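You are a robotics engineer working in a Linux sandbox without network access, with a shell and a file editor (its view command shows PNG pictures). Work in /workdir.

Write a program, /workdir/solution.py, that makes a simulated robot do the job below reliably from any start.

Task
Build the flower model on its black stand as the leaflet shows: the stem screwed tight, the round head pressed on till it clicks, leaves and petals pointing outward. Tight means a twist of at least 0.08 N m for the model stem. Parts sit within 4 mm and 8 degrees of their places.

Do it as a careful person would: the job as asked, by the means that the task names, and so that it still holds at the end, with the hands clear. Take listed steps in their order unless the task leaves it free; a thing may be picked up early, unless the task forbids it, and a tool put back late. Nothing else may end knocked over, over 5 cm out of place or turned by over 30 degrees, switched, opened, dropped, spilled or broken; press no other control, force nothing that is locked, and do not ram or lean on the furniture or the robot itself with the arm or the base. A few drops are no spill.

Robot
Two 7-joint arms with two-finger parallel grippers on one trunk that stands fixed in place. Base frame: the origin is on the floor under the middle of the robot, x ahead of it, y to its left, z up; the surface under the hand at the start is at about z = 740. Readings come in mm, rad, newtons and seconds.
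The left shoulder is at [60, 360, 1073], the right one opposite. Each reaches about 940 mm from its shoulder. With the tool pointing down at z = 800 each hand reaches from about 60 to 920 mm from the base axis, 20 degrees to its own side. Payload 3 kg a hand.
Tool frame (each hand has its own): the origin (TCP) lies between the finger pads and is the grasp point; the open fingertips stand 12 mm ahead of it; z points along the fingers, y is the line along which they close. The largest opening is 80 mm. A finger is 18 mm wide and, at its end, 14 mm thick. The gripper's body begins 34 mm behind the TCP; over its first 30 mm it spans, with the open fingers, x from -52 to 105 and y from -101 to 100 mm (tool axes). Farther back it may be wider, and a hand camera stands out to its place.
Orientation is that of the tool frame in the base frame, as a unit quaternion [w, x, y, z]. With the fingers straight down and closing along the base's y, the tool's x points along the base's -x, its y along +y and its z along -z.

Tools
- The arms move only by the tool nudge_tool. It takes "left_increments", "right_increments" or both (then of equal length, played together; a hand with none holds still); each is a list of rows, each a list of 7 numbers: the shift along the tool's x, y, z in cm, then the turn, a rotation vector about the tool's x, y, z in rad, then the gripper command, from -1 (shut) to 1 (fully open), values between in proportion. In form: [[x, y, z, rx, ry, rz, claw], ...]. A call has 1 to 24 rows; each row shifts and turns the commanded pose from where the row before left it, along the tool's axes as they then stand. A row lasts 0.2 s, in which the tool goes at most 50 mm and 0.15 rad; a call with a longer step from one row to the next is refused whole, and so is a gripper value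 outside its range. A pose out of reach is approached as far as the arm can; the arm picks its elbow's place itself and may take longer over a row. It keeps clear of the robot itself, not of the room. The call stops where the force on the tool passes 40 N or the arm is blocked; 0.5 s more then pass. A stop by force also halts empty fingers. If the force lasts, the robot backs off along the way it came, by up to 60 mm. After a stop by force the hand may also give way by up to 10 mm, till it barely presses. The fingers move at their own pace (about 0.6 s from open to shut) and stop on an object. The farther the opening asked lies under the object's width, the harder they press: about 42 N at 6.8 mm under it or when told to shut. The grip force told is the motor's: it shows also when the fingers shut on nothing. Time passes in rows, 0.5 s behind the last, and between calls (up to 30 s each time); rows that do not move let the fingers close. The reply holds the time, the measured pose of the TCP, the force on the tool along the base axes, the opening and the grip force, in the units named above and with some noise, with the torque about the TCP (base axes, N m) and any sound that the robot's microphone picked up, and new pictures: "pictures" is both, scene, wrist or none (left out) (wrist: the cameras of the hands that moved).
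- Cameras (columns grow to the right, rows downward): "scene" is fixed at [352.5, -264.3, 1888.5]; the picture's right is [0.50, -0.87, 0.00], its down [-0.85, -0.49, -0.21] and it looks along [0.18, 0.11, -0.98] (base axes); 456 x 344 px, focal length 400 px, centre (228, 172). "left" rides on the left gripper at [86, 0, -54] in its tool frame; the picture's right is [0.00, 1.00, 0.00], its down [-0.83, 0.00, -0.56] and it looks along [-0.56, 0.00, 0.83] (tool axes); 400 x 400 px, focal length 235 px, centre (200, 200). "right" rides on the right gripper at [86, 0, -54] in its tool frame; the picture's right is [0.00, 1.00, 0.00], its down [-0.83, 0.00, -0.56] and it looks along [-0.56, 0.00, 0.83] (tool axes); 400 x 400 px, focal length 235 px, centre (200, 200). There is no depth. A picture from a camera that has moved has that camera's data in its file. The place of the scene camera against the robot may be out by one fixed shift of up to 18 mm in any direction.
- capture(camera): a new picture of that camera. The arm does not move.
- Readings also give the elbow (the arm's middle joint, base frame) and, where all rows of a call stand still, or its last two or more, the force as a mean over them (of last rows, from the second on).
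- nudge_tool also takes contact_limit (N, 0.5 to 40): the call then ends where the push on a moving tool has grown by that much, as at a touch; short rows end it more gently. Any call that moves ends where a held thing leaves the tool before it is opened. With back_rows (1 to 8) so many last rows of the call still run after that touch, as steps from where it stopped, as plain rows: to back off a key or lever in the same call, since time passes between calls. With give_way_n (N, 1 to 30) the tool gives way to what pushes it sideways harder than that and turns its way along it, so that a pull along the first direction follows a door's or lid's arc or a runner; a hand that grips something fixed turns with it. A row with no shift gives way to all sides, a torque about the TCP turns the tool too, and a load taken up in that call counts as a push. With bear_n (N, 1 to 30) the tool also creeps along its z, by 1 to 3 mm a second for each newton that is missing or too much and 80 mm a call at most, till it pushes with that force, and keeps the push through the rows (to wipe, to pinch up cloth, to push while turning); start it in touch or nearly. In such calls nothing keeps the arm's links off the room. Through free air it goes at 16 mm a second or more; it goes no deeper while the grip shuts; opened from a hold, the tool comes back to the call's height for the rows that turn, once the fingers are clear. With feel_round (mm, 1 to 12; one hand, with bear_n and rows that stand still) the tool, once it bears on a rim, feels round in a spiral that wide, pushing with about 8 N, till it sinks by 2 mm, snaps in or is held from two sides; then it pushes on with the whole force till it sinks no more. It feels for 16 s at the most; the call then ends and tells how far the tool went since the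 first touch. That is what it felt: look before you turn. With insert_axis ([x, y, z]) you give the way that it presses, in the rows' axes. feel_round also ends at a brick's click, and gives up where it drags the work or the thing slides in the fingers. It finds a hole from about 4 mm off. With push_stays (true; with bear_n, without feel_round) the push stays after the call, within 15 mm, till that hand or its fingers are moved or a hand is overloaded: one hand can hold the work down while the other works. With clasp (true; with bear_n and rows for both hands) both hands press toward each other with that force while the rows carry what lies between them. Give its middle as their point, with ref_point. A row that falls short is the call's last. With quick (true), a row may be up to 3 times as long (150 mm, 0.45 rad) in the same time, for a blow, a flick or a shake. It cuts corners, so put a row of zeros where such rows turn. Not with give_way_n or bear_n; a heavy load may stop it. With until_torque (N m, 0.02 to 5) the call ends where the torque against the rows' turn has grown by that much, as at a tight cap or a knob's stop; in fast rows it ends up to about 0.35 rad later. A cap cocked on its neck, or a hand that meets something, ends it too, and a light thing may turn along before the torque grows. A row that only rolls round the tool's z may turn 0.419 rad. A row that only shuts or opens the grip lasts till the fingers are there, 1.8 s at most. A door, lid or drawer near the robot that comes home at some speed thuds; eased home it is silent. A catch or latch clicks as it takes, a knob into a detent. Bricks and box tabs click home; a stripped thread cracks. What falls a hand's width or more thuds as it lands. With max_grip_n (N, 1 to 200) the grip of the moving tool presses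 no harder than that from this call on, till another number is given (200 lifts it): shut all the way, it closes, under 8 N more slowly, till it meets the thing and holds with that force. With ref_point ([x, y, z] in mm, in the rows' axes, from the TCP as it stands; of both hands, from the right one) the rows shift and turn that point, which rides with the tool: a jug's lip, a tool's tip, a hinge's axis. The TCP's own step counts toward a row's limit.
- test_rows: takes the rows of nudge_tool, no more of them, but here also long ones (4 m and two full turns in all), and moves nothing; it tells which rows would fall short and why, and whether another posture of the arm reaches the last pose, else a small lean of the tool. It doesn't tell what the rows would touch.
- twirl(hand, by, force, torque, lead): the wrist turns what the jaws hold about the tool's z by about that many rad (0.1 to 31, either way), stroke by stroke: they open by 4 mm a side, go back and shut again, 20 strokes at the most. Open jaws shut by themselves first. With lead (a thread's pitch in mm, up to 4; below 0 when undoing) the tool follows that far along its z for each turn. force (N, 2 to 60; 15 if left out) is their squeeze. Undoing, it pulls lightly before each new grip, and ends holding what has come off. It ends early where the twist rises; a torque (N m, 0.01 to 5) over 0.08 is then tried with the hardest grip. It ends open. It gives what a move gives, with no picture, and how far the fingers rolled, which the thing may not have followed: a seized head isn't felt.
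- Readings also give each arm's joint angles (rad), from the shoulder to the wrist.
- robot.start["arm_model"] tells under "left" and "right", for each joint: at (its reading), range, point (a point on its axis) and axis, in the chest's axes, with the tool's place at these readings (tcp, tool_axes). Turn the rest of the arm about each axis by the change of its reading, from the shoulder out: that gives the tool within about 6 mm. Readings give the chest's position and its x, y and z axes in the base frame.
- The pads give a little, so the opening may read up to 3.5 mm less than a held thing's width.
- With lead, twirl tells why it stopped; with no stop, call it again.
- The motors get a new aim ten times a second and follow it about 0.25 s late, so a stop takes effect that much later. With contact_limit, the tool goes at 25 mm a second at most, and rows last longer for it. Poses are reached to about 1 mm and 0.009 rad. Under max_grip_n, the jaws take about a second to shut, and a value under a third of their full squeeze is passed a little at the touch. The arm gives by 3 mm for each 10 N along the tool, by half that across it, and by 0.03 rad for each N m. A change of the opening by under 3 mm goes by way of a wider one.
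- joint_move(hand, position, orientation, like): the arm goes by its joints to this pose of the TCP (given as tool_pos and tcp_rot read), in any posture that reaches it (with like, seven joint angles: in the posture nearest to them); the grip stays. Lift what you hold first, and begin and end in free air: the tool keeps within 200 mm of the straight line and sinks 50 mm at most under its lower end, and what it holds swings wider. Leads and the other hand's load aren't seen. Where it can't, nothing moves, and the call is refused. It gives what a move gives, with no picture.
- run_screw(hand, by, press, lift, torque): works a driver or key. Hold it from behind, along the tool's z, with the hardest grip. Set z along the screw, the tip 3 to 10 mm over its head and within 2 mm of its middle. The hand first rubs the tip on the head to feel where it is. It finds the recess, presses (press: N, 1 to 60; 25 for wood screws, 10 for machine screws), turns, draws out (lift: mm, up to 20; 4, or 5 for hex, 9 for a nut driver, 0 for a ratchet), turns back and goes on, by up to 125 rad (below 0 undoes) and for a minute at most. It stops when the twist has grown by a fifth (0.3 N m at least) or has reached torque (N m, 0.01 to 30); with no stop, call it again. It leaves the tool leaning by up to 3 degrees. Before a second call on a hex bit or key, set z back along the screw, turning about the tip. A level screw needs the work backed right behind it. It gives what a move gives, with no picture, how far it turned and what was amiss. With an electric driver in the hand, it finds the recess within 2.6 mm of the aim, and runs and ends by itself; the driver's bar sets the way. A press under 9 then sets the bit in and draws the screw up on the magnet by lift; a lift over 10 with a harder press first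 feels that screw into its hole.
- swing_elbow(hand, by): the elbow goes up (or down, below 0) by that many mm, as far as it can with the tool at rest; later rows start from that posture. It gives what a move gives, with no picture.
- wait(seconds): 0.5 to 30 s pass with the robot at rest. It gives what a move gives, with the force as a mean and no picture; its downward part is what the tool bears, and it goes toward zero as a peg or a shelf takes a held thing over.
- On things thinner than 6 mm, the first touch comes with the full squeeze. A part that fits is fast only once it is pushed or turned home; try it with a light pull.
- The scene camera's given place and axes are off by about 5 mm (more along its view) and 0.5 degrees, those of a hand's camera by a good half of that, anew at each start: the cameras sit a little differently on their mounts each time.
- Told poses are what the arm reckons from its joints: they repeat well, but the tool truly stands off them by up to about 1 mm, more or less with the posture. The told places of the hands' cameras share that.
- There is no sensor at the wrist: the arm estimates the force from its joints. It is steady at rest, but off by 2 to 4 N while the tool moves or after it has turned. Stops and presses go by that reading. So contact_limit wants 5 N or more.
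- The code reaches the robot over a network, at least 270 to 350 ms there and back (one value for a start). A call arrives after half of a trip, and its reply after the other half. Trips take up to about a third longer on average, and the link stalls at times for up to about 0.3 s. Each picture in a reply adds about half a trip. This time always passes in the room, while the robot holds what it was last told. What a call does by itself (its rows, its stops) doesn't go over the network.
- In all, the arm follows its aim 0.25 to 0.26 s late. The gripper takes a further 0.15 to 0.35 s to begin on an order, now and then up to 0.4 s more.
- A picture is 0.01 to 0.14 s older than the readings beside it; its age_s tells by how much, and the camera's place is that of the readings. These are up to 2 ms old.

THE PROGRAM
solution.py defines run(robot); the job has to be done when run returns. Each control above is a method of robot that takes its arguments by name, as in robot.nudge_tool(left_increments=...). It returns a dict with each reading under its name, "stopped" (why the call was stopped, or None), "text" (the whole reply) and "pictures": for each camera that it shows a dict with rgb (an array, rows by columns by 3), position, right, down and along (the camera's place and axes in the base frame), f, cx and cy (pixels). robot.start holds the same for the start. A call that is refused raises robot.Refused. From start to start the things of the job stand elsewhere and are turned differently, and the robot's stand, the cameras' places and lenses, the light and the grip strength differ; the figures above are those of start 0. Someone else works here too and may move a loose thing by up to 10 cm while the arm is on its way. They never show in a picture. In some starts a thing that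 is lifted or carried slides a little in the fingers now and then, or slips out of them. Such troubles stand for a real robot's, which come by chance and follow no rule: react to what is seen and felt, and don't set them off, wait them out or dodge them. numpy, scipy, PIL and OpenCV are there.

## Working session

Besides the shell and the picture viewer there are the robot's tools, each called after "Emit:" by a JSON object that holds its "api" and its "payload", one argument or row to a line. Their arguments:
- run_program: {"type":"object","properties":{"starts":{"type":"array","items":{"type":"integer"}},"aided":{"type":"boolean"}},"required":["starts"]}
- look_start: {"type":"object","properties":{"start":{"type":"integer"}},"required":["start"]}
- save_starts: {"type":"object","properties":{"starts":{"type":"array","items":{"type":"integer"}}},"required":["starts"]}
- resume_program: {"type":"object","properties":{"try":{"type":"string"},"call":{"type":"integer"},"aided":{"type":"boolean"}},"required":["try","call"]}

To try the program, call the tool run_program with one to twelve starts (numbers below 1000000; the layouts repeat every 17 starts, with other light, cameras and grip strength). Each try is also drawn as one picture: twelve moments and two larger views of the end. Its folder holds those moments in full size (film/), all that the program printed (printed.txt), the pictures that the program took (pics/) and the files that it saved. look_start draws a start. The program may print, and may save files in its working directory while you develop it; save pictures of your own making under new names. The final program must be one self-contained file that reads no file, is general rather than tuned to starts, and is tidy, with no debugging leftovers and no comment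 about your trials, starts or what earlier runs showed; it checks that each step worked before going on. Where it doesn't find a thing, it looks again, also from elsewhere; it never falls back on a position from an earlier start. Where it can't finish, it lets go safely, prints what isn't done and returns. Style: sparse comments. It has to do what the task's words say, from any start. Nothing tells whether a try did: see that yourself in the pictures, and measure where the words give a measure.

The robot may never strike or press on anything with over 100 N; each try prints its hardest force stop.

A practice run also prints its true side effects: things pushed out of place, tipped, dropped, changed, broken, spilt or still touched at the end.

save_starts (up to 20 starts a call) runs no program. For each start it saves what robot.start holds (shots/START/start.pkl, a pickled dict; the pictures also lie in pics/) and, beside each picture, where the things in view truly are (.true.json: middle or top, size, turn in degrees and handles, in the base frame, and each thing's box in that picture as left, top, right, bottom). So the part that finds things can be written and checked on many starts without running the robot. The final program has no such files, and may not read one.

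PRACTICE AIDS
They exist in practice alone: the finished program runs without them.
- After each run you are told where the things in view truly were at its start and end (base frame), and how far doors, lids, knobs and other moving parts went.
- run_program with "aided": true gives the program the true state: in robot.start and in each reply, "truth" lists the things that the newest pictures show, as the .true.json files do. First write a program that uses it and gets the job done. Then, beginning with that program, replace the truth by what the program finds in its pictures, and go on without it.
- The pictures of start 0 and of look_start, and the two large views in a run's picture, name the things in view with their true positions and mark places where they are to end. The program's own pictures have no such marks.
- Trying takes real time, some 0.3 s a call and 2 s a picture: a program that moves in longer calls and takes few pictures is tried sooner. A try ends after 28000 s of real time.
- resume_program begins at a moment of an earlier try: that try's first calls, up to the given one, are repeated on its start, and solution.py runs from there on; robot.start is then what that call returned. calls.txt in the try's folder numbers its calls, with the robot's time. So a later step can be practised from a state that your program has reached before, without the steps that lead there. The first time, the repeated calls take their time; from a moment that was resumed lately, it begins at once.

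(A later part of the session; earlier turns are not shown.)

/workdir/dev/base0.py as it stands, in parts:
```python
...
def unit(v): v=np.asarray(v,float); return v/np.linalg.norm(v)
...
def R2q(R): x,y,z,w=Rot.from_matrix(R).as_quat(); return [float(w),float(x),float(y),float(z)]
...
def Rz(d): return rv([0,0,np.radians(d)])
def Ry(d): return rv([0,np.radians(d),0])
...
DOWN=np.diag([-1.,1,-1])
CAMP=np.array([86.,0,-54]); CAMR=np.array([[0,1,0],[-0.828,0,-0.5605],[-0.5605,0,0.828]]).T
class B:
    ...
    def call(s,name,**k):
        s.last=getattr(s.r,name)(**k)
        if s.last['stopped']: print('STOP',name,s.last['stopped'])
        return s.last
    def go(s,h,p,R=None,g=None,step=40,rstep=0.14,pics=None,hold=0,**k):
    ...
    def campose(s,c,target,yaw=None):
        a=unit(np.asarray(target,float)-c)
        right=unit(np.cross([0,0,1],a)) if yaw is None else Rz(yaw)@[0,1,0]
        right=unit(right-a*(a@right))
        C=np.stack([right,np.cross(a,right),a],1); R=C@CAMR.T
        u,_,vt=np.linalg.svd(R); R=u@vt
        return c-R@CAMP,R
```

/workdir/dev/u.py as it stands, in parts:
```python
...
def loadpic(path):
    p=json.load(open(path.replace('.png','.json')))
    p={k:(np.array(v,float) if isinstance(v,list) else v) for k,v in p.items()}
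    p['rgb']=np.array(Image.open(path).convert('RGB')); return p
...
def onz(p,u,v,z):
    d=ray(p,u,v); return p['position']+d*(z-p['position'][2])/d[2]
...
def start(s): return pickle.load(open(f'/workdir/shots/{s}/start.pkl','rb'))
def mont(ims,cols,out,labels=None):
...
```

Emit:
{"api": "run_program", "payload": {
  "starts": [0]
}}

```text
start 0: the program ran to its end; ended at 22 s after 11 calls; force stops 0; side effects: none; picture: runs/003_start0/film.png
truly, at the start (base frame, mm): model stand middle [609.0, -90.0, 757.0], turned -90.0 degrees; model leaf middle [736.0, 378.0, 743.0], turned -97.0 degrees; model leaf middle [566.0, 341.0, 751.0], turned -77.0 degrees; sepal ring middle [717.0, -401.0, 766.0], turned 0.0 degrees; seed pod middle [612.0, -492.0, 778.0], turned -27.0 degrees; model petal middle [387.0, 90.0, 744.0], turned 80.0 degrees; model petal middle [774.0, -15.0, 744.0], turned -91.0 degrees; model petal middle [452.0, -41.0, 744.0], turned -129.0 degrees; model petal middle [515.0, 95.0, 753.0], turned 53.0 degrees; model petal middle [771.0, 66.0, 744.0], turned 177.0 degrees; model stamen middle [591.0, -245.0, 787.0], turned -100.0 degrees; model stamen middle [583.0, -288.0, 787.0], turned -100.0 degrees; model stamen middle [575.0, -332.0, 787.0], turned -101.0 degrees; model stamen middle [567.0, -375.0, 787.0], turned -101.0 degrees; model stamen middle [559.0, -418.0, 787.0], turned -101.0 degrees; model stigma middle [685.0, -567.0, 748.0], turned -61.0 degrees
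truly, at the end (base frame, mm): model stand middle [609.0, -90.0, 757.0], turned -90.0 degrees; model leaf middle [736.0, 378.0, 743.0], turned -97.0 degrees; model leaf middle [566.0, 341.0, 751.0], turned -77.0 degrees; sepal ring middle [717.0, -401.0, 766.0], turned 0.0 degrees; seed pod middle [612.0, -492.0, 778.0], turned -27.0 degrees; model petal middle [387.0, 90.0, 744.0], turned 80.0 degrees; model petal middle [774.0, -15.0, 744.0], turned -91.0 degrees; model petal middle [452.0, -41.0, 744.0], turned -129.0 degrees; model petal middle [515.0, 95.0, 753.0], turned 53.0 degrees; model petal middle [771.0, 66.0, 744.0], turned 177.0 degrees; model stamen middle [591.0, -245.0, 787.0], turned -100.0 degrees; model stamen middle [583.0, -288.0, 787.0], turned -100.0 degrees; model stamen middle [575.0, -332.0, 787.0], turned -101.0 degrees; model stamen middle [567.0, -375.0, 787.0], turned -101.0 degrees; model stamen middle [559.0, -418.0, 787.0], turned -101.0 degrees; model stigma middle [685.0, -567.0, 748.0], turned -61.0 degrees
time: 5.4
left_tool_pos: [400.3, 300.6, 1100.3]
left_tcp_rot: [0.0, 0.0, 1.0, 0.0]
left_ft_force: [0.1, 0.5, 0.4]
left_moment: [-0.07, 0.08, 0.07]
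left_gripper_width: 80.2
left_grip_force: 0.1
left_joint angles: [0.386, -0.675, -0.185, 2.611, -0.124, 1.201, 0.284]
left_elbow: [-59.0, 425.0, 1370.1]
right_tool_pos: [786.6, -152.3, 989.8]
right_tcp_rot: [0.221, 0.025, 0.975, -0.006]
right_ft_force: [-0.9, 1.1, 1.0]
right_moment: [-0.09, -0.02, -0.22]
right_gripper_width: 80.2
right_grip_force: 0.1
right_joint angles: [0.166, 0.545, 0.143, 1.649, -0.405, 0.562, 0.627]
right_elbow: [288.0, -309.9, 1301.0]
right joints allow a turn about the tool's z of: [2.094, -4.538]
chest position: [-0.2, -0.1, 1073.1]
chest axes: [[1.0, 0.0, 0.0001], [0.0, 1.0, 0.0001], [-0.0001, -0.0001, 1.0]]
[ 786.87 -153.84  988.93] ['stopped', 'text', 'time', 'left_tool_pos', 'left_tcp_rot', 'left_ft_force', 'left_moment', 'left_gripper_width', 'left_grip_force', 'left_joint angles', 'left_elbow', 'right_tool_pos', 'right_tcp_rot', 'right_ft_force', 'right_moment', 'right_gripper_width', 'right_grip_force', 'right_joint angles', 'right_elbow', "right joints allow a turn about the tool's z of", 'chest position', 'chest axes', 'pictures']
[ 923.52 -290.79  987.09] [923.4, -291.3, 988.1] 7.7
[ 930.02 -160.96  987.09] [926.8, -182.5, 986.3] 9.9
[936.51 -31.12 987.09] [926.2, -179.6, 986.0] 11.2
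[896.52 -29.12 917.83] [912.2, -119.9, 959.0] 13.0
[ 890.03 -158.96  917.83] [890.0, -158.7, 917.6] 14.7
[ 883.54 -288.79  917.83] [883.8, -288.7, 917.4] 16.6
[ 860.04 -257.58  874.54] [860.3, -258.5, 874.5] 18.3
[870.03 -57.83 874.54] [870.1, -58.3, 874.4] 20.6
0.04026459499999996
taken ['stopped', 'text', 'taken', 'pictures']
```

```bash
cd /workdir; ls runs/003_start0 runs/003_start0/pics; cat runs/003_start0/calls.txt | cut -c1-200; cat > tmp/a.py <<'E'
import sys; sys.path.insert(0,'dev')
from u import *
fs=sorted(glob.glob('runs/003_start0/pics/*right.png'))[1:10]
mont([cv2.resize(loadpic(f)['rgb'][::-1,::-1],None,fx=1.7,fy=1.7,interpolation=cv2.INTER_CUBIC) for f in fs],3,'tmp/a.png')
E
python3 tmp/a.py
```

```text
runs/003_start0:
calls.txt
film
film.png
pics
printed.txt
solution.py

runs/003_start0/pics:
000_left.json
000_left.png
000_right.json
000_right.png
000_scene.json
000_scene.png
002_right.json
002_right.png
002_scene.json
002_scene.png
003_right.json
003_right.png
004_right.json
004_right.png
005_right.json
005_right.png
007_right.json
007_right.png
008_right.json
008_right.png
009_right.json
009_right.png
011_right.json
011_right.png
012_right.json
012_right.png
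013_right.json
013_right.png
1 2.1 s nudge_tool
2 5.4 s nudge_tool
3 7.7 s nudge_tool
4 9.9 s nudge_tool
5 11.2 s nudge_tool
6 13.0 s nudge_tool
7 14.7 s nudge_tool
8 16.6 s nudge_tool
9 18.3 s nudge_tool
10 20.6 s nudge_tool
11 21.3 s capture
```

View /workdir/tmp/a.png

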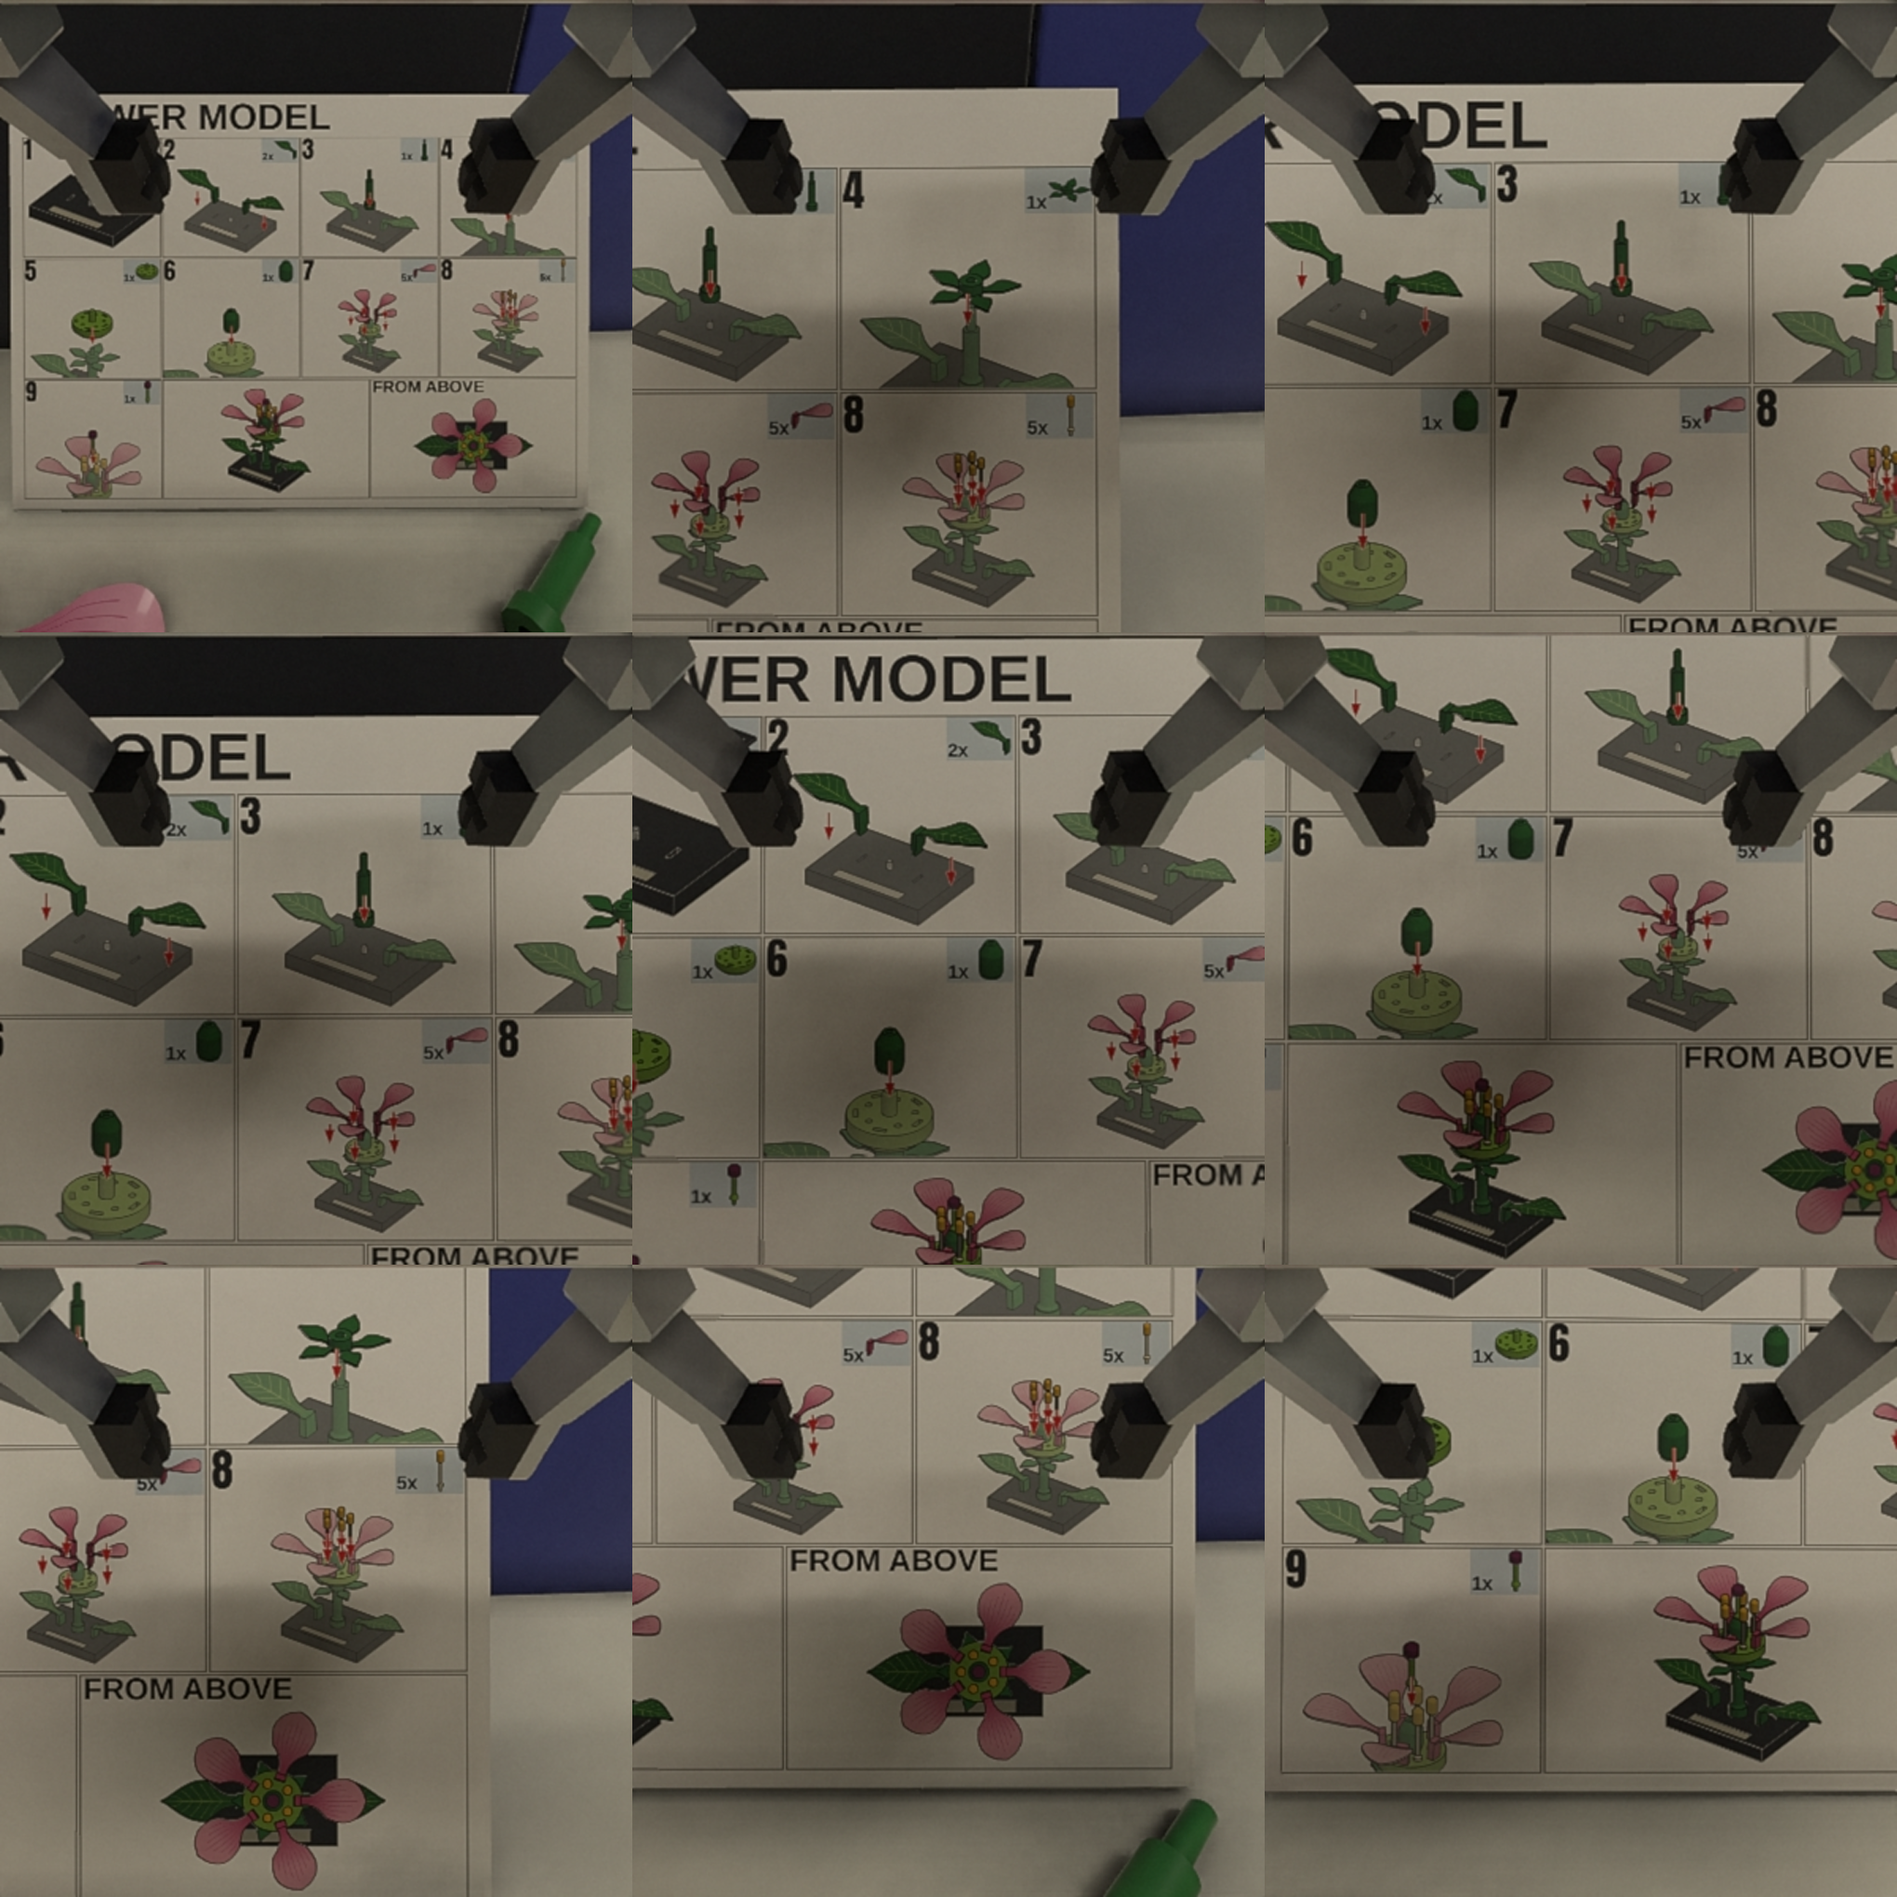

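View /workdir/runs/003_start0/film.png

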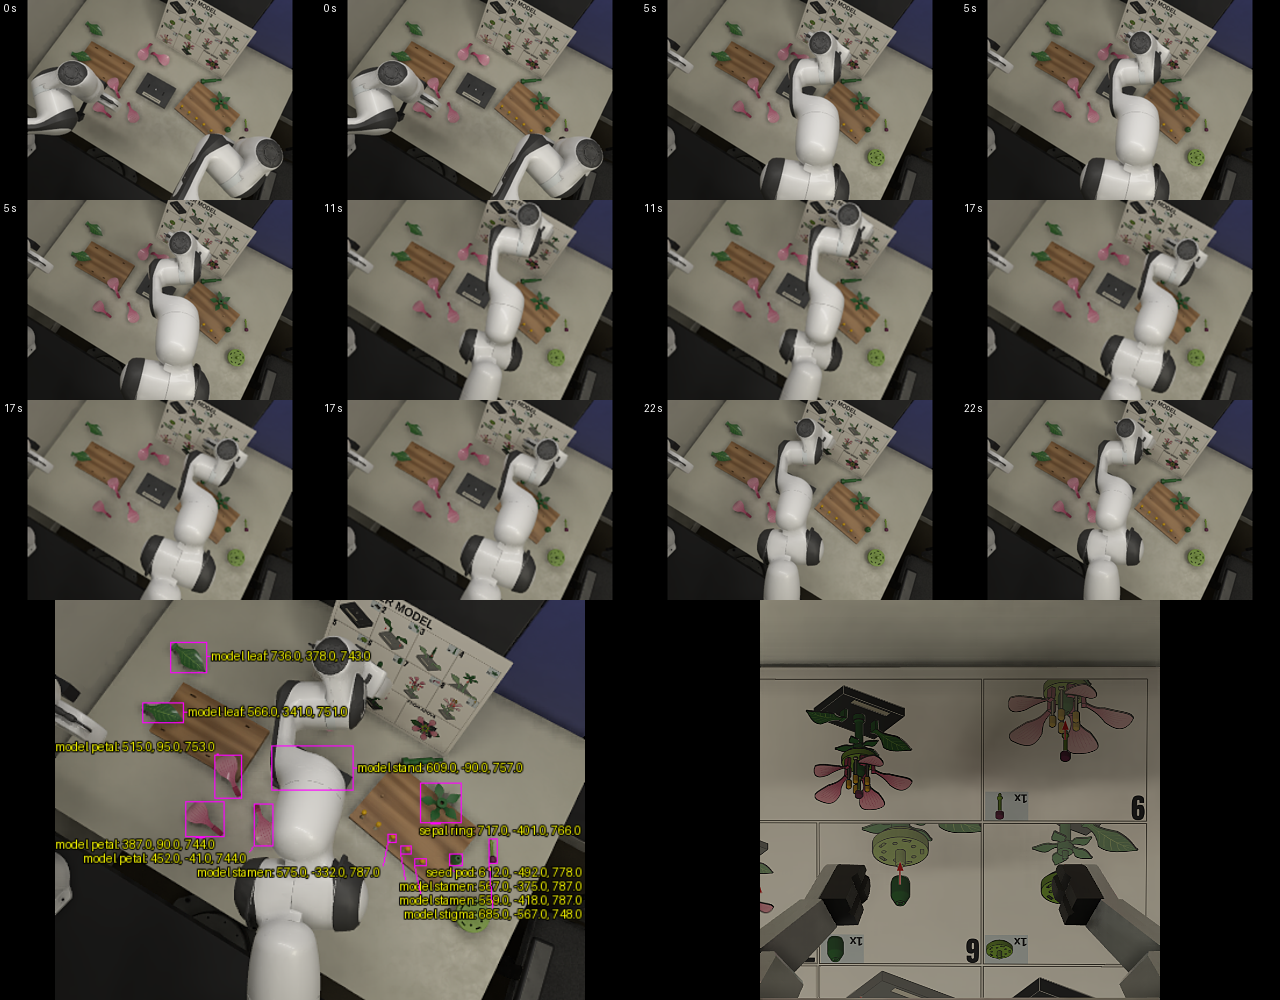

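```bash
cd /workdir; cat > tmp/a.py <<'E'
import sys; sys.path.insert(0,'dev')
from u import *
ims=[];L=[]
for s in range(17):
    for h in('left','right'):
        im=start(s)['pictures'][h]['rgb']
        ims.append(cv2.resize(im[240:400,0:160],None,fx=1.5,fy=1.5,interpolation=cv2.INTER_CUBIC));L.append(f'{s}{h[0]}')
mont(ims,8,'tmp/a.png',L)
E
python3 tmp/a.py; MUJOCO_GL=osmesa python3 -c "
import mujoco
print(mujoco.__version__)
m=mujoco.MjModel.from_xml_string('<mujoco><worldbody><geom size=\"1\"/></worldbody></mujoco>')
r=mujoco.Renderer(m,100,100);print('ok')" 2>&1 | tail -1
```

```text
AttributeError: 'NoneType' object has no attribute 'glGetError'
```

View /workdir/tmp/a.png

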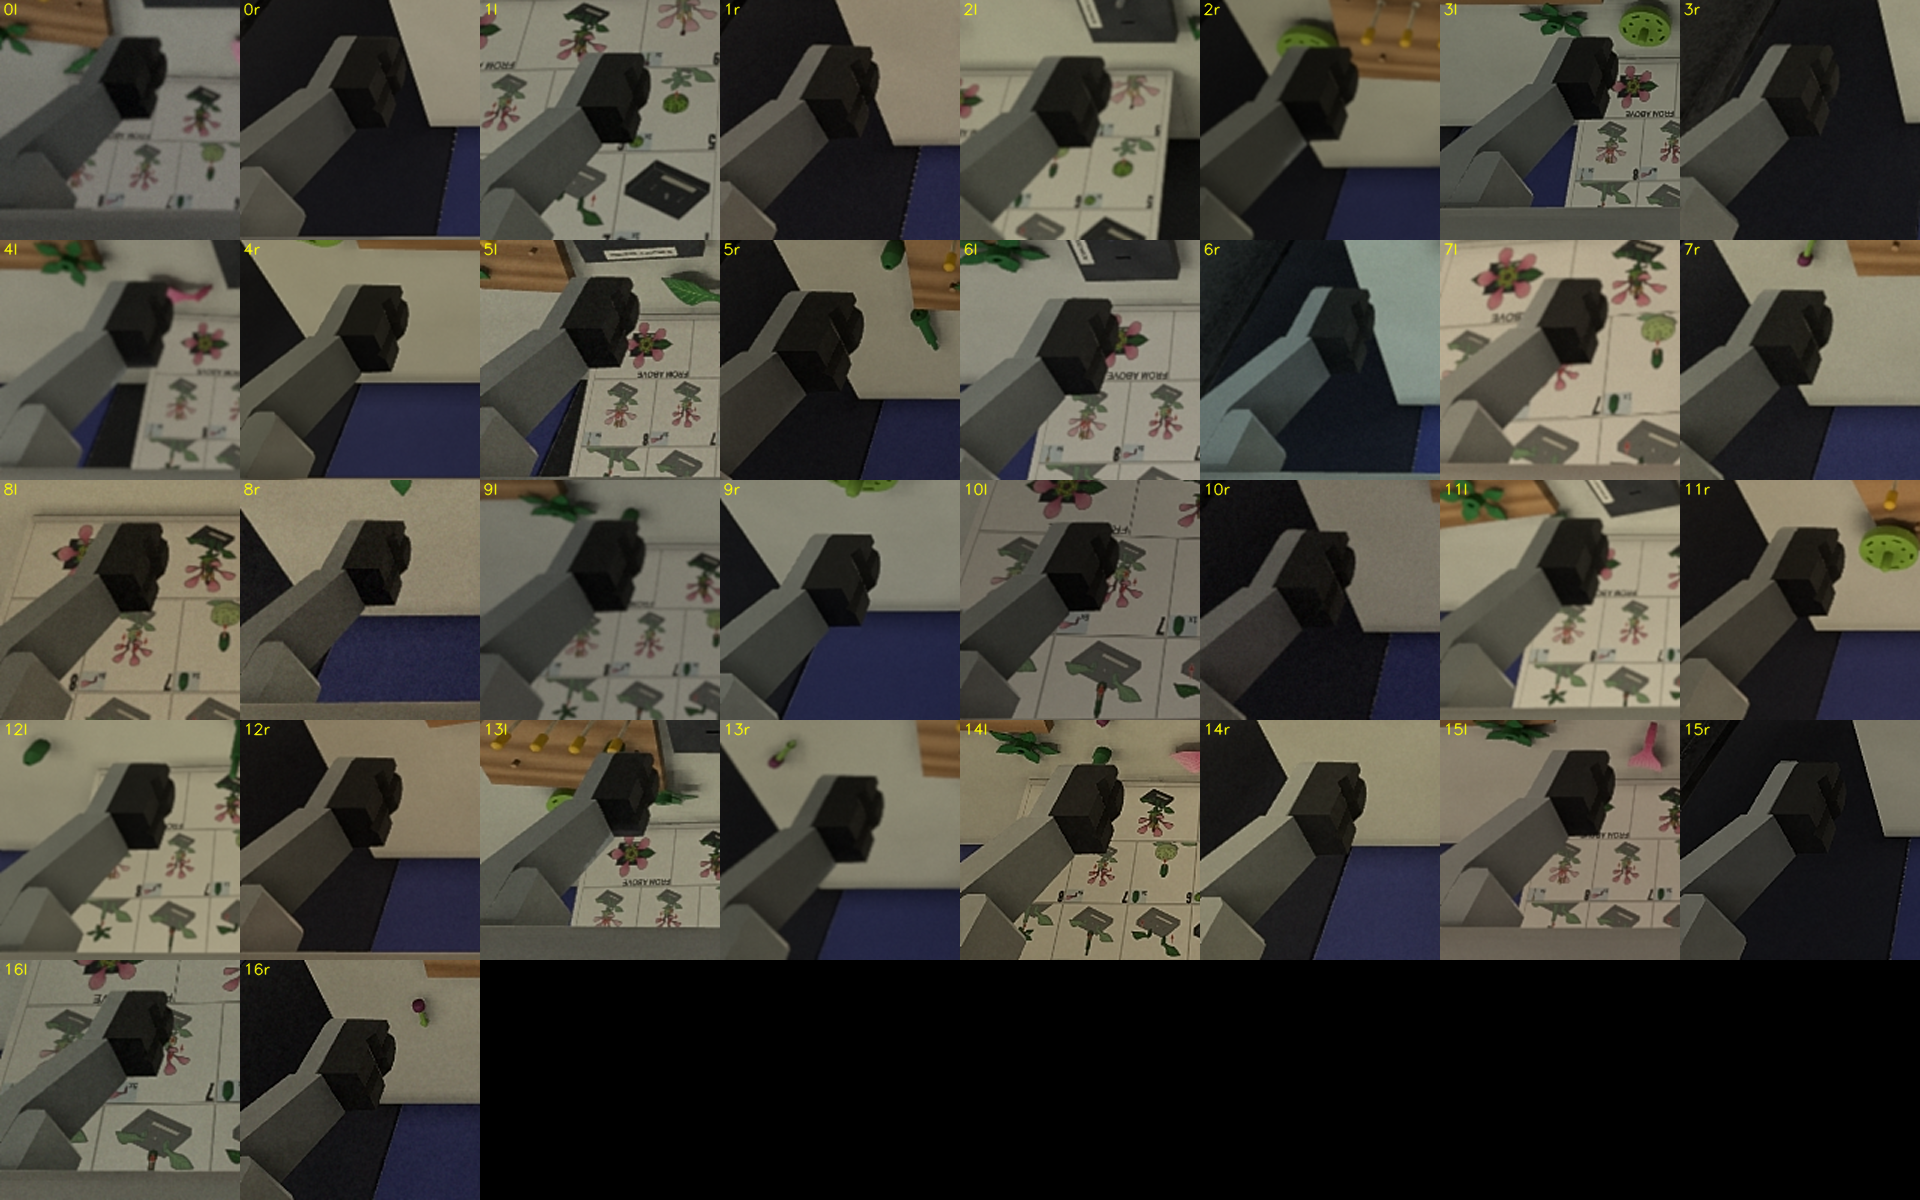

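```bash
cd /workdir; cat > tmp/a.py <<'E'
import sys; sys.path.insert(0,'dev')
from u import *
p=start(14)['pictures']['scene']
print(onz(p,(1841-1368)/1.5,287/1.5,742),onz(p,(1905-1368)/1.5,443/1.5,800))
print(onz(p,(1944-1368)/1.5,327/1.5,742))
print([(t['name'],t['centre']) for t in json.load(open('shots/14/pics/000_scene.true.json'))['things']])
E
python3 tmp/a.py
cat >> dev/base0.py <<'E'
class Kin:
    def __init__(s,start,h):
        m=start['arm_model'][h]; c=np.array(start['chest position']); s.h=h
        s.at=np.array(m['at']); s.lo,s.hi=np.array(m['range']).T
        s.pt=np.array(m['point'])+c; s.ax=np.array([unit(a) for a in m['axis']]); s.tcp=np.array(m['tcp'])+c; s.R=np.array(m['tool_axes']).T
    def fk(s,q):
        R=np.eye(3);t=np.zeros(3);P=[];A=[]
        Ms=Rot.from_rotvec(s.ax*(q-s.at)[:,None]).as_matrix()
        for i in range(7):
            P.append(R@s.pt[i]+t);A.append(R@s.ax[i]); R2=R@Ms[i]; t=P[-1]-R2@s.pt[i]; R=R2
        return R@s.tcp+t,R@s.R,np.array(P),np.array(A)
    def ik(s,p,R,q,m=0.08):
        q=np.array(q,float)
        for it in range(80):
            p0,R0,P,A=s.fk(q); e=np.r_[(p-p0)/300,Rot.from_matrix(R@R0.T).as_rotvec()]
            if np.linalg.norm(e)<1e-3: return q
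            J=np.vstack([np.cross(A,p0-P).T/300,A.T]); e*=min(1,.4/np.linalg.norm(e))
            w=np.ones(7)
            for k in range(2):
                Jw=J*w; dq=Jw.T@np.linalg.solve(Jw@Jw.T+1e-3*np.eye(6),e); w=w*~(((q<=s.lo+m)&(dq<0))|((q>=s.hi-m)&(dq>0)))
            q=np.clip(q+dq,s.lo+m,s.hi-m)
        return None
    def best(s,p,R):
        out=[]
        for q7 in(-2.8,-0.8,1.2):
            q=s.ik(p,R,[0,0.2,0,2,0,1,q7])
            if q is not None: out.append((abs(q[2])+abs(q[4])*.5+abs(q[6]+.8)*.2,list(q)))
        return np.array(min(out)[1]) if out else None
def box(x,y,z,d=10):
    return np.stack(np.meshgrid(*[np.linspace(a,b,int((b-a)/d)+2) for a,b in(x,y,z)]),-1).reshape(-1,3)
HP=np.vstack([box((-10,10),(38,66),(-34,12)),box((-10,10),(-66,-38),(-34,12)),box((-40,35),(-101,101),(-100,-34)),box((-25,25),(-25,25),(-28,3))@CAMR.T+CAMP,box((-55,55),(-55,55),(-280,-100),20)])
def clear(p,R,obs):
    X=HP@R.T+p; c=X[:,2].min()-740
    for x,y,r,top in obs: c=min(c,np.maximum(np.hypot(X[:,0]-x,X[:,1]-y)-r,X[:,2]-top).min())
    c=min(c,((850+(X[:,2]-740)*.55)-X[:,0]).min())
    return c
E
cat dev/base0.py > solution.py; cat >> solution.py <<'E'
OBS=[(519,-47,105,760),(519,-47,8,776),(709,358,65,775),(329,23,65,775),(761,-339,55,775),(477,-274,15,780),(521,334,65,780),(734,154,65,775),(573,175,55,820),(573,105,55,820),(771,-50,65,775),(687,-208,35,760),(775,-200,20,850),(651,-512,45,825),(620,-400,170,760),(620,220,150,760)]+[(553-1.5*i,-296-44*i,8,828) for i in range(5)]
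def plan(b,start,h,T,views):
    K=Kin(start,h); out=[]; T=np.array(T,float)
    for az,el in views:
        a=Rz(az)@Ry(el)@[1,0,0]
        for d in range(90,190,10):
            p,R=b.campose(T-a*d,T,yaw=az)
            if el<40:
                a2=Rz(az)@Ry(max(el,20))@[1,0,0]; p,R=b.campose(T-a*d,T-a*d+a2,yaw=az)
            if clear(p,R,OBS)>8:
                q=K.best(p,R)
                if q is not None: out.append((q[6],p,R,q,(az,el,d)))
                break
    out.sort(key=lambda o:o[0]); return out
def jobs():
    V=lambda y,el,n:[(y+360/n*i,el) for i in range(n)]
    return [('left','stand',[519,-47,760],V(30,90,2)+V(30,40,4)+[(120,15),(-60,15)]),
     ('left','leaf',[709,358,752],V(-92,90,2)+V(-47,45,4)+V(-92,14,4)),
     ('left','petal',[734,154,752],V(-107,90,2)+V(-62,45,4)+V(-107,14,4)),
     ('left','rackpetal',[555,105,785],[(90,5),(45,5),(0,5),(135,10),(90,45),(0,45),(0,90)]),
     ('right','pod',[477,-274,760],[(0,90)]+V(0,45,3)+V(0,12,4)),
     ('right','stigma',[687,-208,748],V(131,90,2)+V(41,45,4)),
     ('right','stem',[775,-200,795],[(0,10),(40,10),(-30,10),(0,50),(90,50)]),
     ('right','sepal',[761,-339,755],V(0,90,2)+V(0,50,5)),
     ('right','head',[651,-512,795],V(0,90,2)+V(0,45,4)+[(90,3),(135,3),(45,3)]),
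     ('right','stamen',[548,-450,792],[(0,3),(40,3),(0,45)])]
def run(robot):
    b=B(robot); log=[]
    r=robot.test_rows(right_increments=[[0,0,0,0,0,3.,1],[-80,0,0,0,0,0,1]]); print(r)
    b.go('left',[450,150,1050]); b.go('right',[450,-150,1050])
    K=Kin(robot.start,'left')
    p,R=b.campose(np.array([450,90,1060.]),[450,-150,1080.]); q=K.best(p,R)
    b.call('joint_move',hand='left',position=list(p),orientation=R2q(R),like=list(q))
    for yaw,g in((0,80),(45,80),(90,80),(90,0),(0,0),(-45,0),(-90,20)):
        b.go('right',[450,-150,1050],Rz(yaw)@DOWN,g=g,hold=4)
        log.append(('hand',(yaw,g),b.last,robot.capture(camera='left')['pictures']['left']))
    b.go('right',[450,-450,1050],DOWN,g=80); b.go('left',[450,100,1000],DOWN)
    for h,name,T,views in jobs():
        if name=='pod': b.go('left',[450,400,1050])
        for _,p,R,q,v in plan(b,robot.start,h,T,views):
            try: b.call('joint_move',hand=h,position=[p[0],p[1],max(p[2],925)],orientation=R2q(R),like=list(q))
            except robot.Refused as e: print(name,v,'refused',e); continue
            r=b.go(h,p,R,pics='wrist',hold=1); print(name,v,np.array(r[h+'_tool_pos'])-p,r['time'])
            log.append((name,v,{k:x for k,x in r.items() if k!='pictures'},r['pictures'][h]))
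            b.go(h,[p[0],p[1],max(p[2],925)])
    pickle.dump(log,open('survey.pkl','wb'))
E
cat > tmp/a.py <<'E'
import sys; sys.path.insert(0,'dev');sys.path.insert(0,'.')
from u import *
import solution as S
class R: start=start(14)
b=S.B(R)
for h,name,T,views in S.jobs(): print(name,[o[4] for o in S.plan(b,R.start,h,T,views)])
E
python3 tmp/a.py
```

```text
[ 776.41 -217.67  742.  ] [ 627.25 -520.45  800.  ]
[ 852.32 -360.5   742.  ]
[('model stand', [519.0, -47.0, 757.0]), ('model leaf', [709.0, 358.0, 743.0]), ('model leaf', [329.0, 23.0, 743.0]), ('sepal ring', [761.0, -339.0, 752.0]), ('seed pod', [477.0, -274.0, 760.0]), ('model petal', [521.0, 334.0, 744.0]), ('model petal', [734.0, 154.0, 744.0]), ('model petal', [573.0, 175.0, 780.0]), ('model petal', [573.0, 105.0, 780.0]), ('model petal', [771.0, -50.0, 744.0]), ('model stamen', [553.0, -296.0, 787.0]), ('model stamen', [551.0, -340.0, 787.0]), ('model stamen', [549.0, -384.0, 787.0]), ('model stamen', [547.0, -428.0, 787.0]), ('model stamen', [545.0, -472.0, 787.0]), ('model stigma', [687.0, -208.0, 748.0])]
stand [(120, 15, 120), (120.0, 40, 90), (210.0, 40, 90), (210.0, 90, 120), (300.0, 40, 90), (30.0, 90, 160), (30.0, 40, 90)]
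leaf [(133.0, 45, 120), (223.0, 45, 120), (-92.0, 14, 170), (-47.0, 45, 120), (-92.0, 90, 140), (88.0, 90, 140), (43.0, 45, 120)]
petal [(118.0, 45, 120), (208.0, 45, 120), (-107.0, 90, 170), (-62.0, 45, 120), (28.0, 45, 140), (73.0, 90, 140)]
rackpetal [(90, 5, 180), (0, 90, 160), (0, 45, 140), (45, 5, 170), (90, 45, 140)]
pod [(240.0, 45, 180), (270.0, 12, 160), (120.0, 45, 140), (0.0, 12, 90), (0, 90, 160), (0.0, 45, 100)]
stigma [(221.0, 45, 170), (131.0, 90, 130), (41.0, 45, 120), (311.0, 45, 150)]
stem [(90, 50, 110), (40, 10, 130), (0, 10, 130), (0, 50, 110), (-30, 10, 130)]
sepal [(216.0, 50, 120), (180.0, 90, 140), (144.0, 50, 120), (72.0, 50, 120), (0.0, 50, 120), (288.0, 50, 120)]
head [(180.0, 90, 140), (180.0, 45, 130), (135, 3, 160), (90, 3, 160), (45, 3, 160), (90.0, 45, 130), (0.0, 45, 130), (0.0, 90, 140), (270.0, 45, 130)]
stamen [(0, 3, 140), (40, 3, 120), (0, 45, 90)]
```

```bash
cd /workdir; sed -i 's/(775,-200,20,850),(651,-512,45,825)/(780,-212,25,850),(632,-515,50,825)/; s/\[775,-200,795\]/[780,-212,795]/; s/\[651,-512,795\]/[632,-515,790]/' solution.py
```

```text
(no output)
```

Emit:
{"api": "run_program", "payload": {
  "starts": [14]
}}

```text
start 14: the program ran to its end; ended at 438 s after 198 calls; force stops 1, the hardest at 40 N; side effects: none; picture: runs/004_start14/film.png
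truly, at the start (base frame, mm): model stand middle [519.0, -47.0, 757.0], turned 30.0 degrees; model leaf middle [709.0, 358.0, 743.0], turned -92.0 degrees; model leaf middle [329.0, 23.0, 743.0], turned 121.0 degrees; sepal ring middle [761.0, -339.0, 752.0], turned 107.0 degrees; seed pod middle [477.0, -274.0, 760.0], turned -55.0 degrees; model petal middle [521.0, 334.0, 744.0], turned -132.0 degrees; model petal middle [734.0, 154.0, 744.0], turned -107.0 degrees; model petal middle [573.0, 175.0, 780.0], turned 0.0 degrees; model petal middle [573.0, 105.0, 780.0], turned 0.0 degrees; model petal middle [771.0, -50.0, 744.0], turned -53.0 degrees; model stamen middle [553.0, -296.0, 787.0], turned -92.0 degrees; model stamen middle [551.0, -340.0, 787.0], turned -92.0 degrees; model stamen middle [549.0, -384.0, 787.0], turned -92.0 degrees; model stamen middle [547.0, -428.0, 787.0], turned -92.0 degrees; model stamen middle [545.0, -472.0, 787.0], turned -92.0 degrees; model stigma middle [687.0, -208.0, 748.0], turned 131.0 degrees
truly, at the end (base frame, mm): model stand middle [519.0, -47.0, 757.0], turned 30.0 degrees; model leaf middle [709.0, 358.0, 743.0], turned -92.0 degrees; model leaf middle [329.0, 23.0, 743.0], turned 121.0 degrees; sepal ring middle [761.0, -339.0, 752.0], turned 107.0 degrees; seed pod middle [477.0, -274.0, 760.0], turned -55.0 degrees; model petal middle [521.0, 334.0, 744.0], turned -132.0 degrees; model petal middle [734.0, 154.0, 744.0], turned -107.0 degrees; model petal middle [573.0, 175.0, 780.0], turned 0.0 degrees; model petal middle [573.0, 105.0, 780.0], turned 0.0 degrees; model stamen middle [553.0, -296.0, 787.0], turned -92.0 degrees; model stamen middle [551.0, -340.0, 787.0], turned -92.0 degrees;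 model stamen middle [549.0, -384.0, 787.0], turned -92.0 degrees; model stamen middle [547.0, -428.0, 787.0], turned -92.0 degrees; model stamen middle [545.0, -472.0, 787.0], turned -92.0 degrees; model stigma middle [687.0, -208.0, 748.0], turned 131.0 degrees; model stem middle [786.0, -215.0, 794.0], turned 110.0 degrees
ething outside); the commanded pose is now the measured one
STOP nudge_tool stopped in row 3 (left hand): the arm was blocked; the commanded pose is now the measured one
leaf (88.0, 90, 140) [ -0.23 -27.42 101.83] 123.7
STOP nudge_tool stopped in row 1 (left hand): the arm was blocked; the commanded pose is now the measured one
leaf (43.0, 45, 120) [-0.07  0.71  0.4 ] 128.7
petal (118.0, 45, 120) [-0.19  0.04  0.1 ] 139.3
petal (208.0, 45, 120) [ 0.16 -0.99 -0.5 ] 145.7
petal (-107.0, 90, 170) [ 0.27 -0.24 -0.07] 152.0
petal (-62.0, 45, 120) [-0.11 -0.74 -0.7 ] 157.3
petal (28.0, 45, 140) [-0.17 -0.47 -0.04] 163.8
petal (73.0, 90, 140) [ 0.33 -0.26 -0.27] 169.2
rackpetal (90, 5, 180) [ 0.2  -0.71  0.32] 180.0
rackpetal (0, 90, 160) [-0.35 -0.7  -0.47] 189.4
rackpetal (0, 45, 140) [ 0.03 -0.3  -0.74] 194.7
rackpetal (45, 5, 170) [-0.6   1.1   0.09] 200.9
rackpetal (90, 45, 140) [ 0.3  -0.07  0.16] 205.9
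pod (240.0, 45, 180) [-0.31  0.15  0.78] 218.1
pod (270.0, 12, 160) [-0.3   0.32 -1.16] 223.3
pod (120.0, 45, 140) [-0.97 -0.45 -0.04] 229.9
pod (0.0, 12, 90) [-0.09 -0.4   0.39] 237.4
pod (0, 90, 160) [-0.15 -0.4  -0.07] 245.1
pod (0.0, 45, 100) [-0.55  0.2  -0.15] 251.0
stigma (221.0, 45, 100) [-0.32  0.71  0.85] 260.8
stigma (131.0, 45, 100) [0.11 0.02 0.45] 267.3
stigma (131.0, 90, 130) [-0.04  0.5   0.33] 273.2
stigma (41.0, 45, 140) [ 0.87 -0.16  0.36] 279.0
stigma (311.0, 45, 140) [ 0.14 -0.47  0.16] 285.6
stem (90, 50, 110) [-0.5  -0.59 -0.6 ] 293.4
stem (40, 10, 130) [ 0.65 -0.54  0.23] 299.0
stem (0, 10, 130) [ 0.4  -0.4  -0.47] 305.2
stem (0, 50, 110) [-0.19 -0.2  -0.3 ] 310.7
stem (-30, 10, 130) [-0.48 -0.35 -0.07] 316.1
sepal (216.0, 50, 120) [-0.3   0.61  0.24] 327.1
sepal (180.0, 90, 140) [-0.55 -0.4   0.03] 333.3
sepal (144.0, 50, 150) [ 0.3   0.23 -0.64] 341.0
sepal (72.0, 50, 120) [-0.42  0.12 -0.36] 347.2
sepal (0.0, 50, 150) [0.12 0.4  0.16] 353.3
sepal (288.0, 50, 160) [-0.07 -0.57 -0.  ] 359.4
head (180.0, 90, 160) [ 0.05  0.5  -0.97] 369.8
head (180.0, 45, 140) [ 0.17  0.2  -0.24] 375.3
head (135, 3, 170) [-0.19 -0.61 -0.59] 381.0
head (90, 3, 170) [-0.6   1.14 -0.09] 386.6
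head (45, 3, 170) [-0.51 -0.11 -0.79] 392.0
head (90.0, 45, 140) [-0.1  -0.07  0.06] 397.4
head (0.0, 45, 140) [-0.67  0.3  -0.54] 403.6
head (0.0, 90, 160) [-0.15  0.2  -0.57] 409.1
head (270.0, 45, 140) [-0.4  -0.13  0.46] 415.2
stamen (0, 3, 140) [-0.52 -0.5  -0.12] 424.3
stamen (40, 3, 140) [-0.42 -0.16  0.18] 429.8
stamen (0, 45, 140) [-0.37  0.5  -0.04] 436.3
```

```bash
cd /workdir; head -22 runs/004_start14/printed.txt | cut -c1-900; cat > tmp/a.py <<'E'
import sys; sys.path.insert(0,'dev')
from u import *
L=pickle.load(open('runs/004_start14/survey.pkl','rb'))
def g(im): return (255*(im/255.)**0.7).astype(np.uint8)
for names,out in((('hand','stand'),'a'),(('leaf','petal','rackpetal'),'b')):
    S=[(i,l) for i,l in enumerate(L) if l[0] in names]
    mont([g(l[3]['rgb'][::-1,::-1]) for i,l in S],5,f'tmp/{out}.png',[f'{i} {l[1]}' for i,l in S])
E
python3 tmp/a.py
```

```text
{'stopped': None, 'text': 'right hand would fall short: row 2 (row 2: joint 2, 4 at its end (1 is at the shoulder); short by 521.0 mm and 0.0 rad; another posture of the arm reaches the last pose)', 'right hand would fall short': 'row 2 (row 2: joint 2, 4 at its end (1 is at the shoulder); short by 521.0 mm and 0.0 rad; another posture of the arm reaches the last pose)', 'pictures': {}}
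stand (120, 15, 120) [ 0.01 -0.27 -0.25] 45.5
stand (120.0, 40, 90) [ 0.28 -1.14 -0.29] 51.2
stand (210.0, 40, 90) [ 0.74  0.18 -0.89] 57.6
stand (210.0, 90, 120) [-0.34 -0.03 -0.17] 63.6
stand (300.0, 40, 90) [-0.88  0.84  0.41] 69.9
stand (30.0, 90, 160) [-0.76 -0.27  0.63] 76.3
stand (30.0, 40, 90) [-0.14  0.32 -0.49] 81.8
STOP nudge_tool stopped in row 2 (left hand): the arm was blocked (forearm on something outside); the commanded pose is now the measured one
leaf (133.0, 45, 120) [  0.69 -15.47 114.1 ] 93.6
STOP nudge_tool stopped in row 1 (left hand): the arm was blocked; the commanded pose is now the measured one
leaf (223.0, 45, 120) [ 1.07 -0.31  0.1 ] 99.5
STOP joint_move stopped (left hand): the force on the tool passed its limit at 40 N (the readings are from after the stop); the commanded pose is now the measured one
STOP nudge_tool stopped in row 2 (left hand): the arm was blocked (forearm on something outside); the commanded pose is now the measured one
leaf (-92.0, 14, 170) [ -3.22 -27.88 115.78] 105.0
STOP nudge_tool stopped in row 1 (left hand): the arm was blocked; the commanded pose is now the measured one
leaf (-47.0, 45, 120) [ 0.41 -0.03 -0.9 ] 111.1
leaf (-92.0, 90, 140) [0.13 0.92 0.33] 116.8
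STOP joint_move stopped (left hand): the arm was blocked (hand on something outside); the commanded pose is now the measured one
STOP nudge_tool stopped in row 3 (left hand): the arm was blocked; the commanded pose is now the measured one
leaf (88.0, 90, 140) [ -0.23 -27.42 101.83] 123.7
STOP nudge_tool stopped in row 1 (left hand): the arm was blocked; the commanded pose is now the measured one
```

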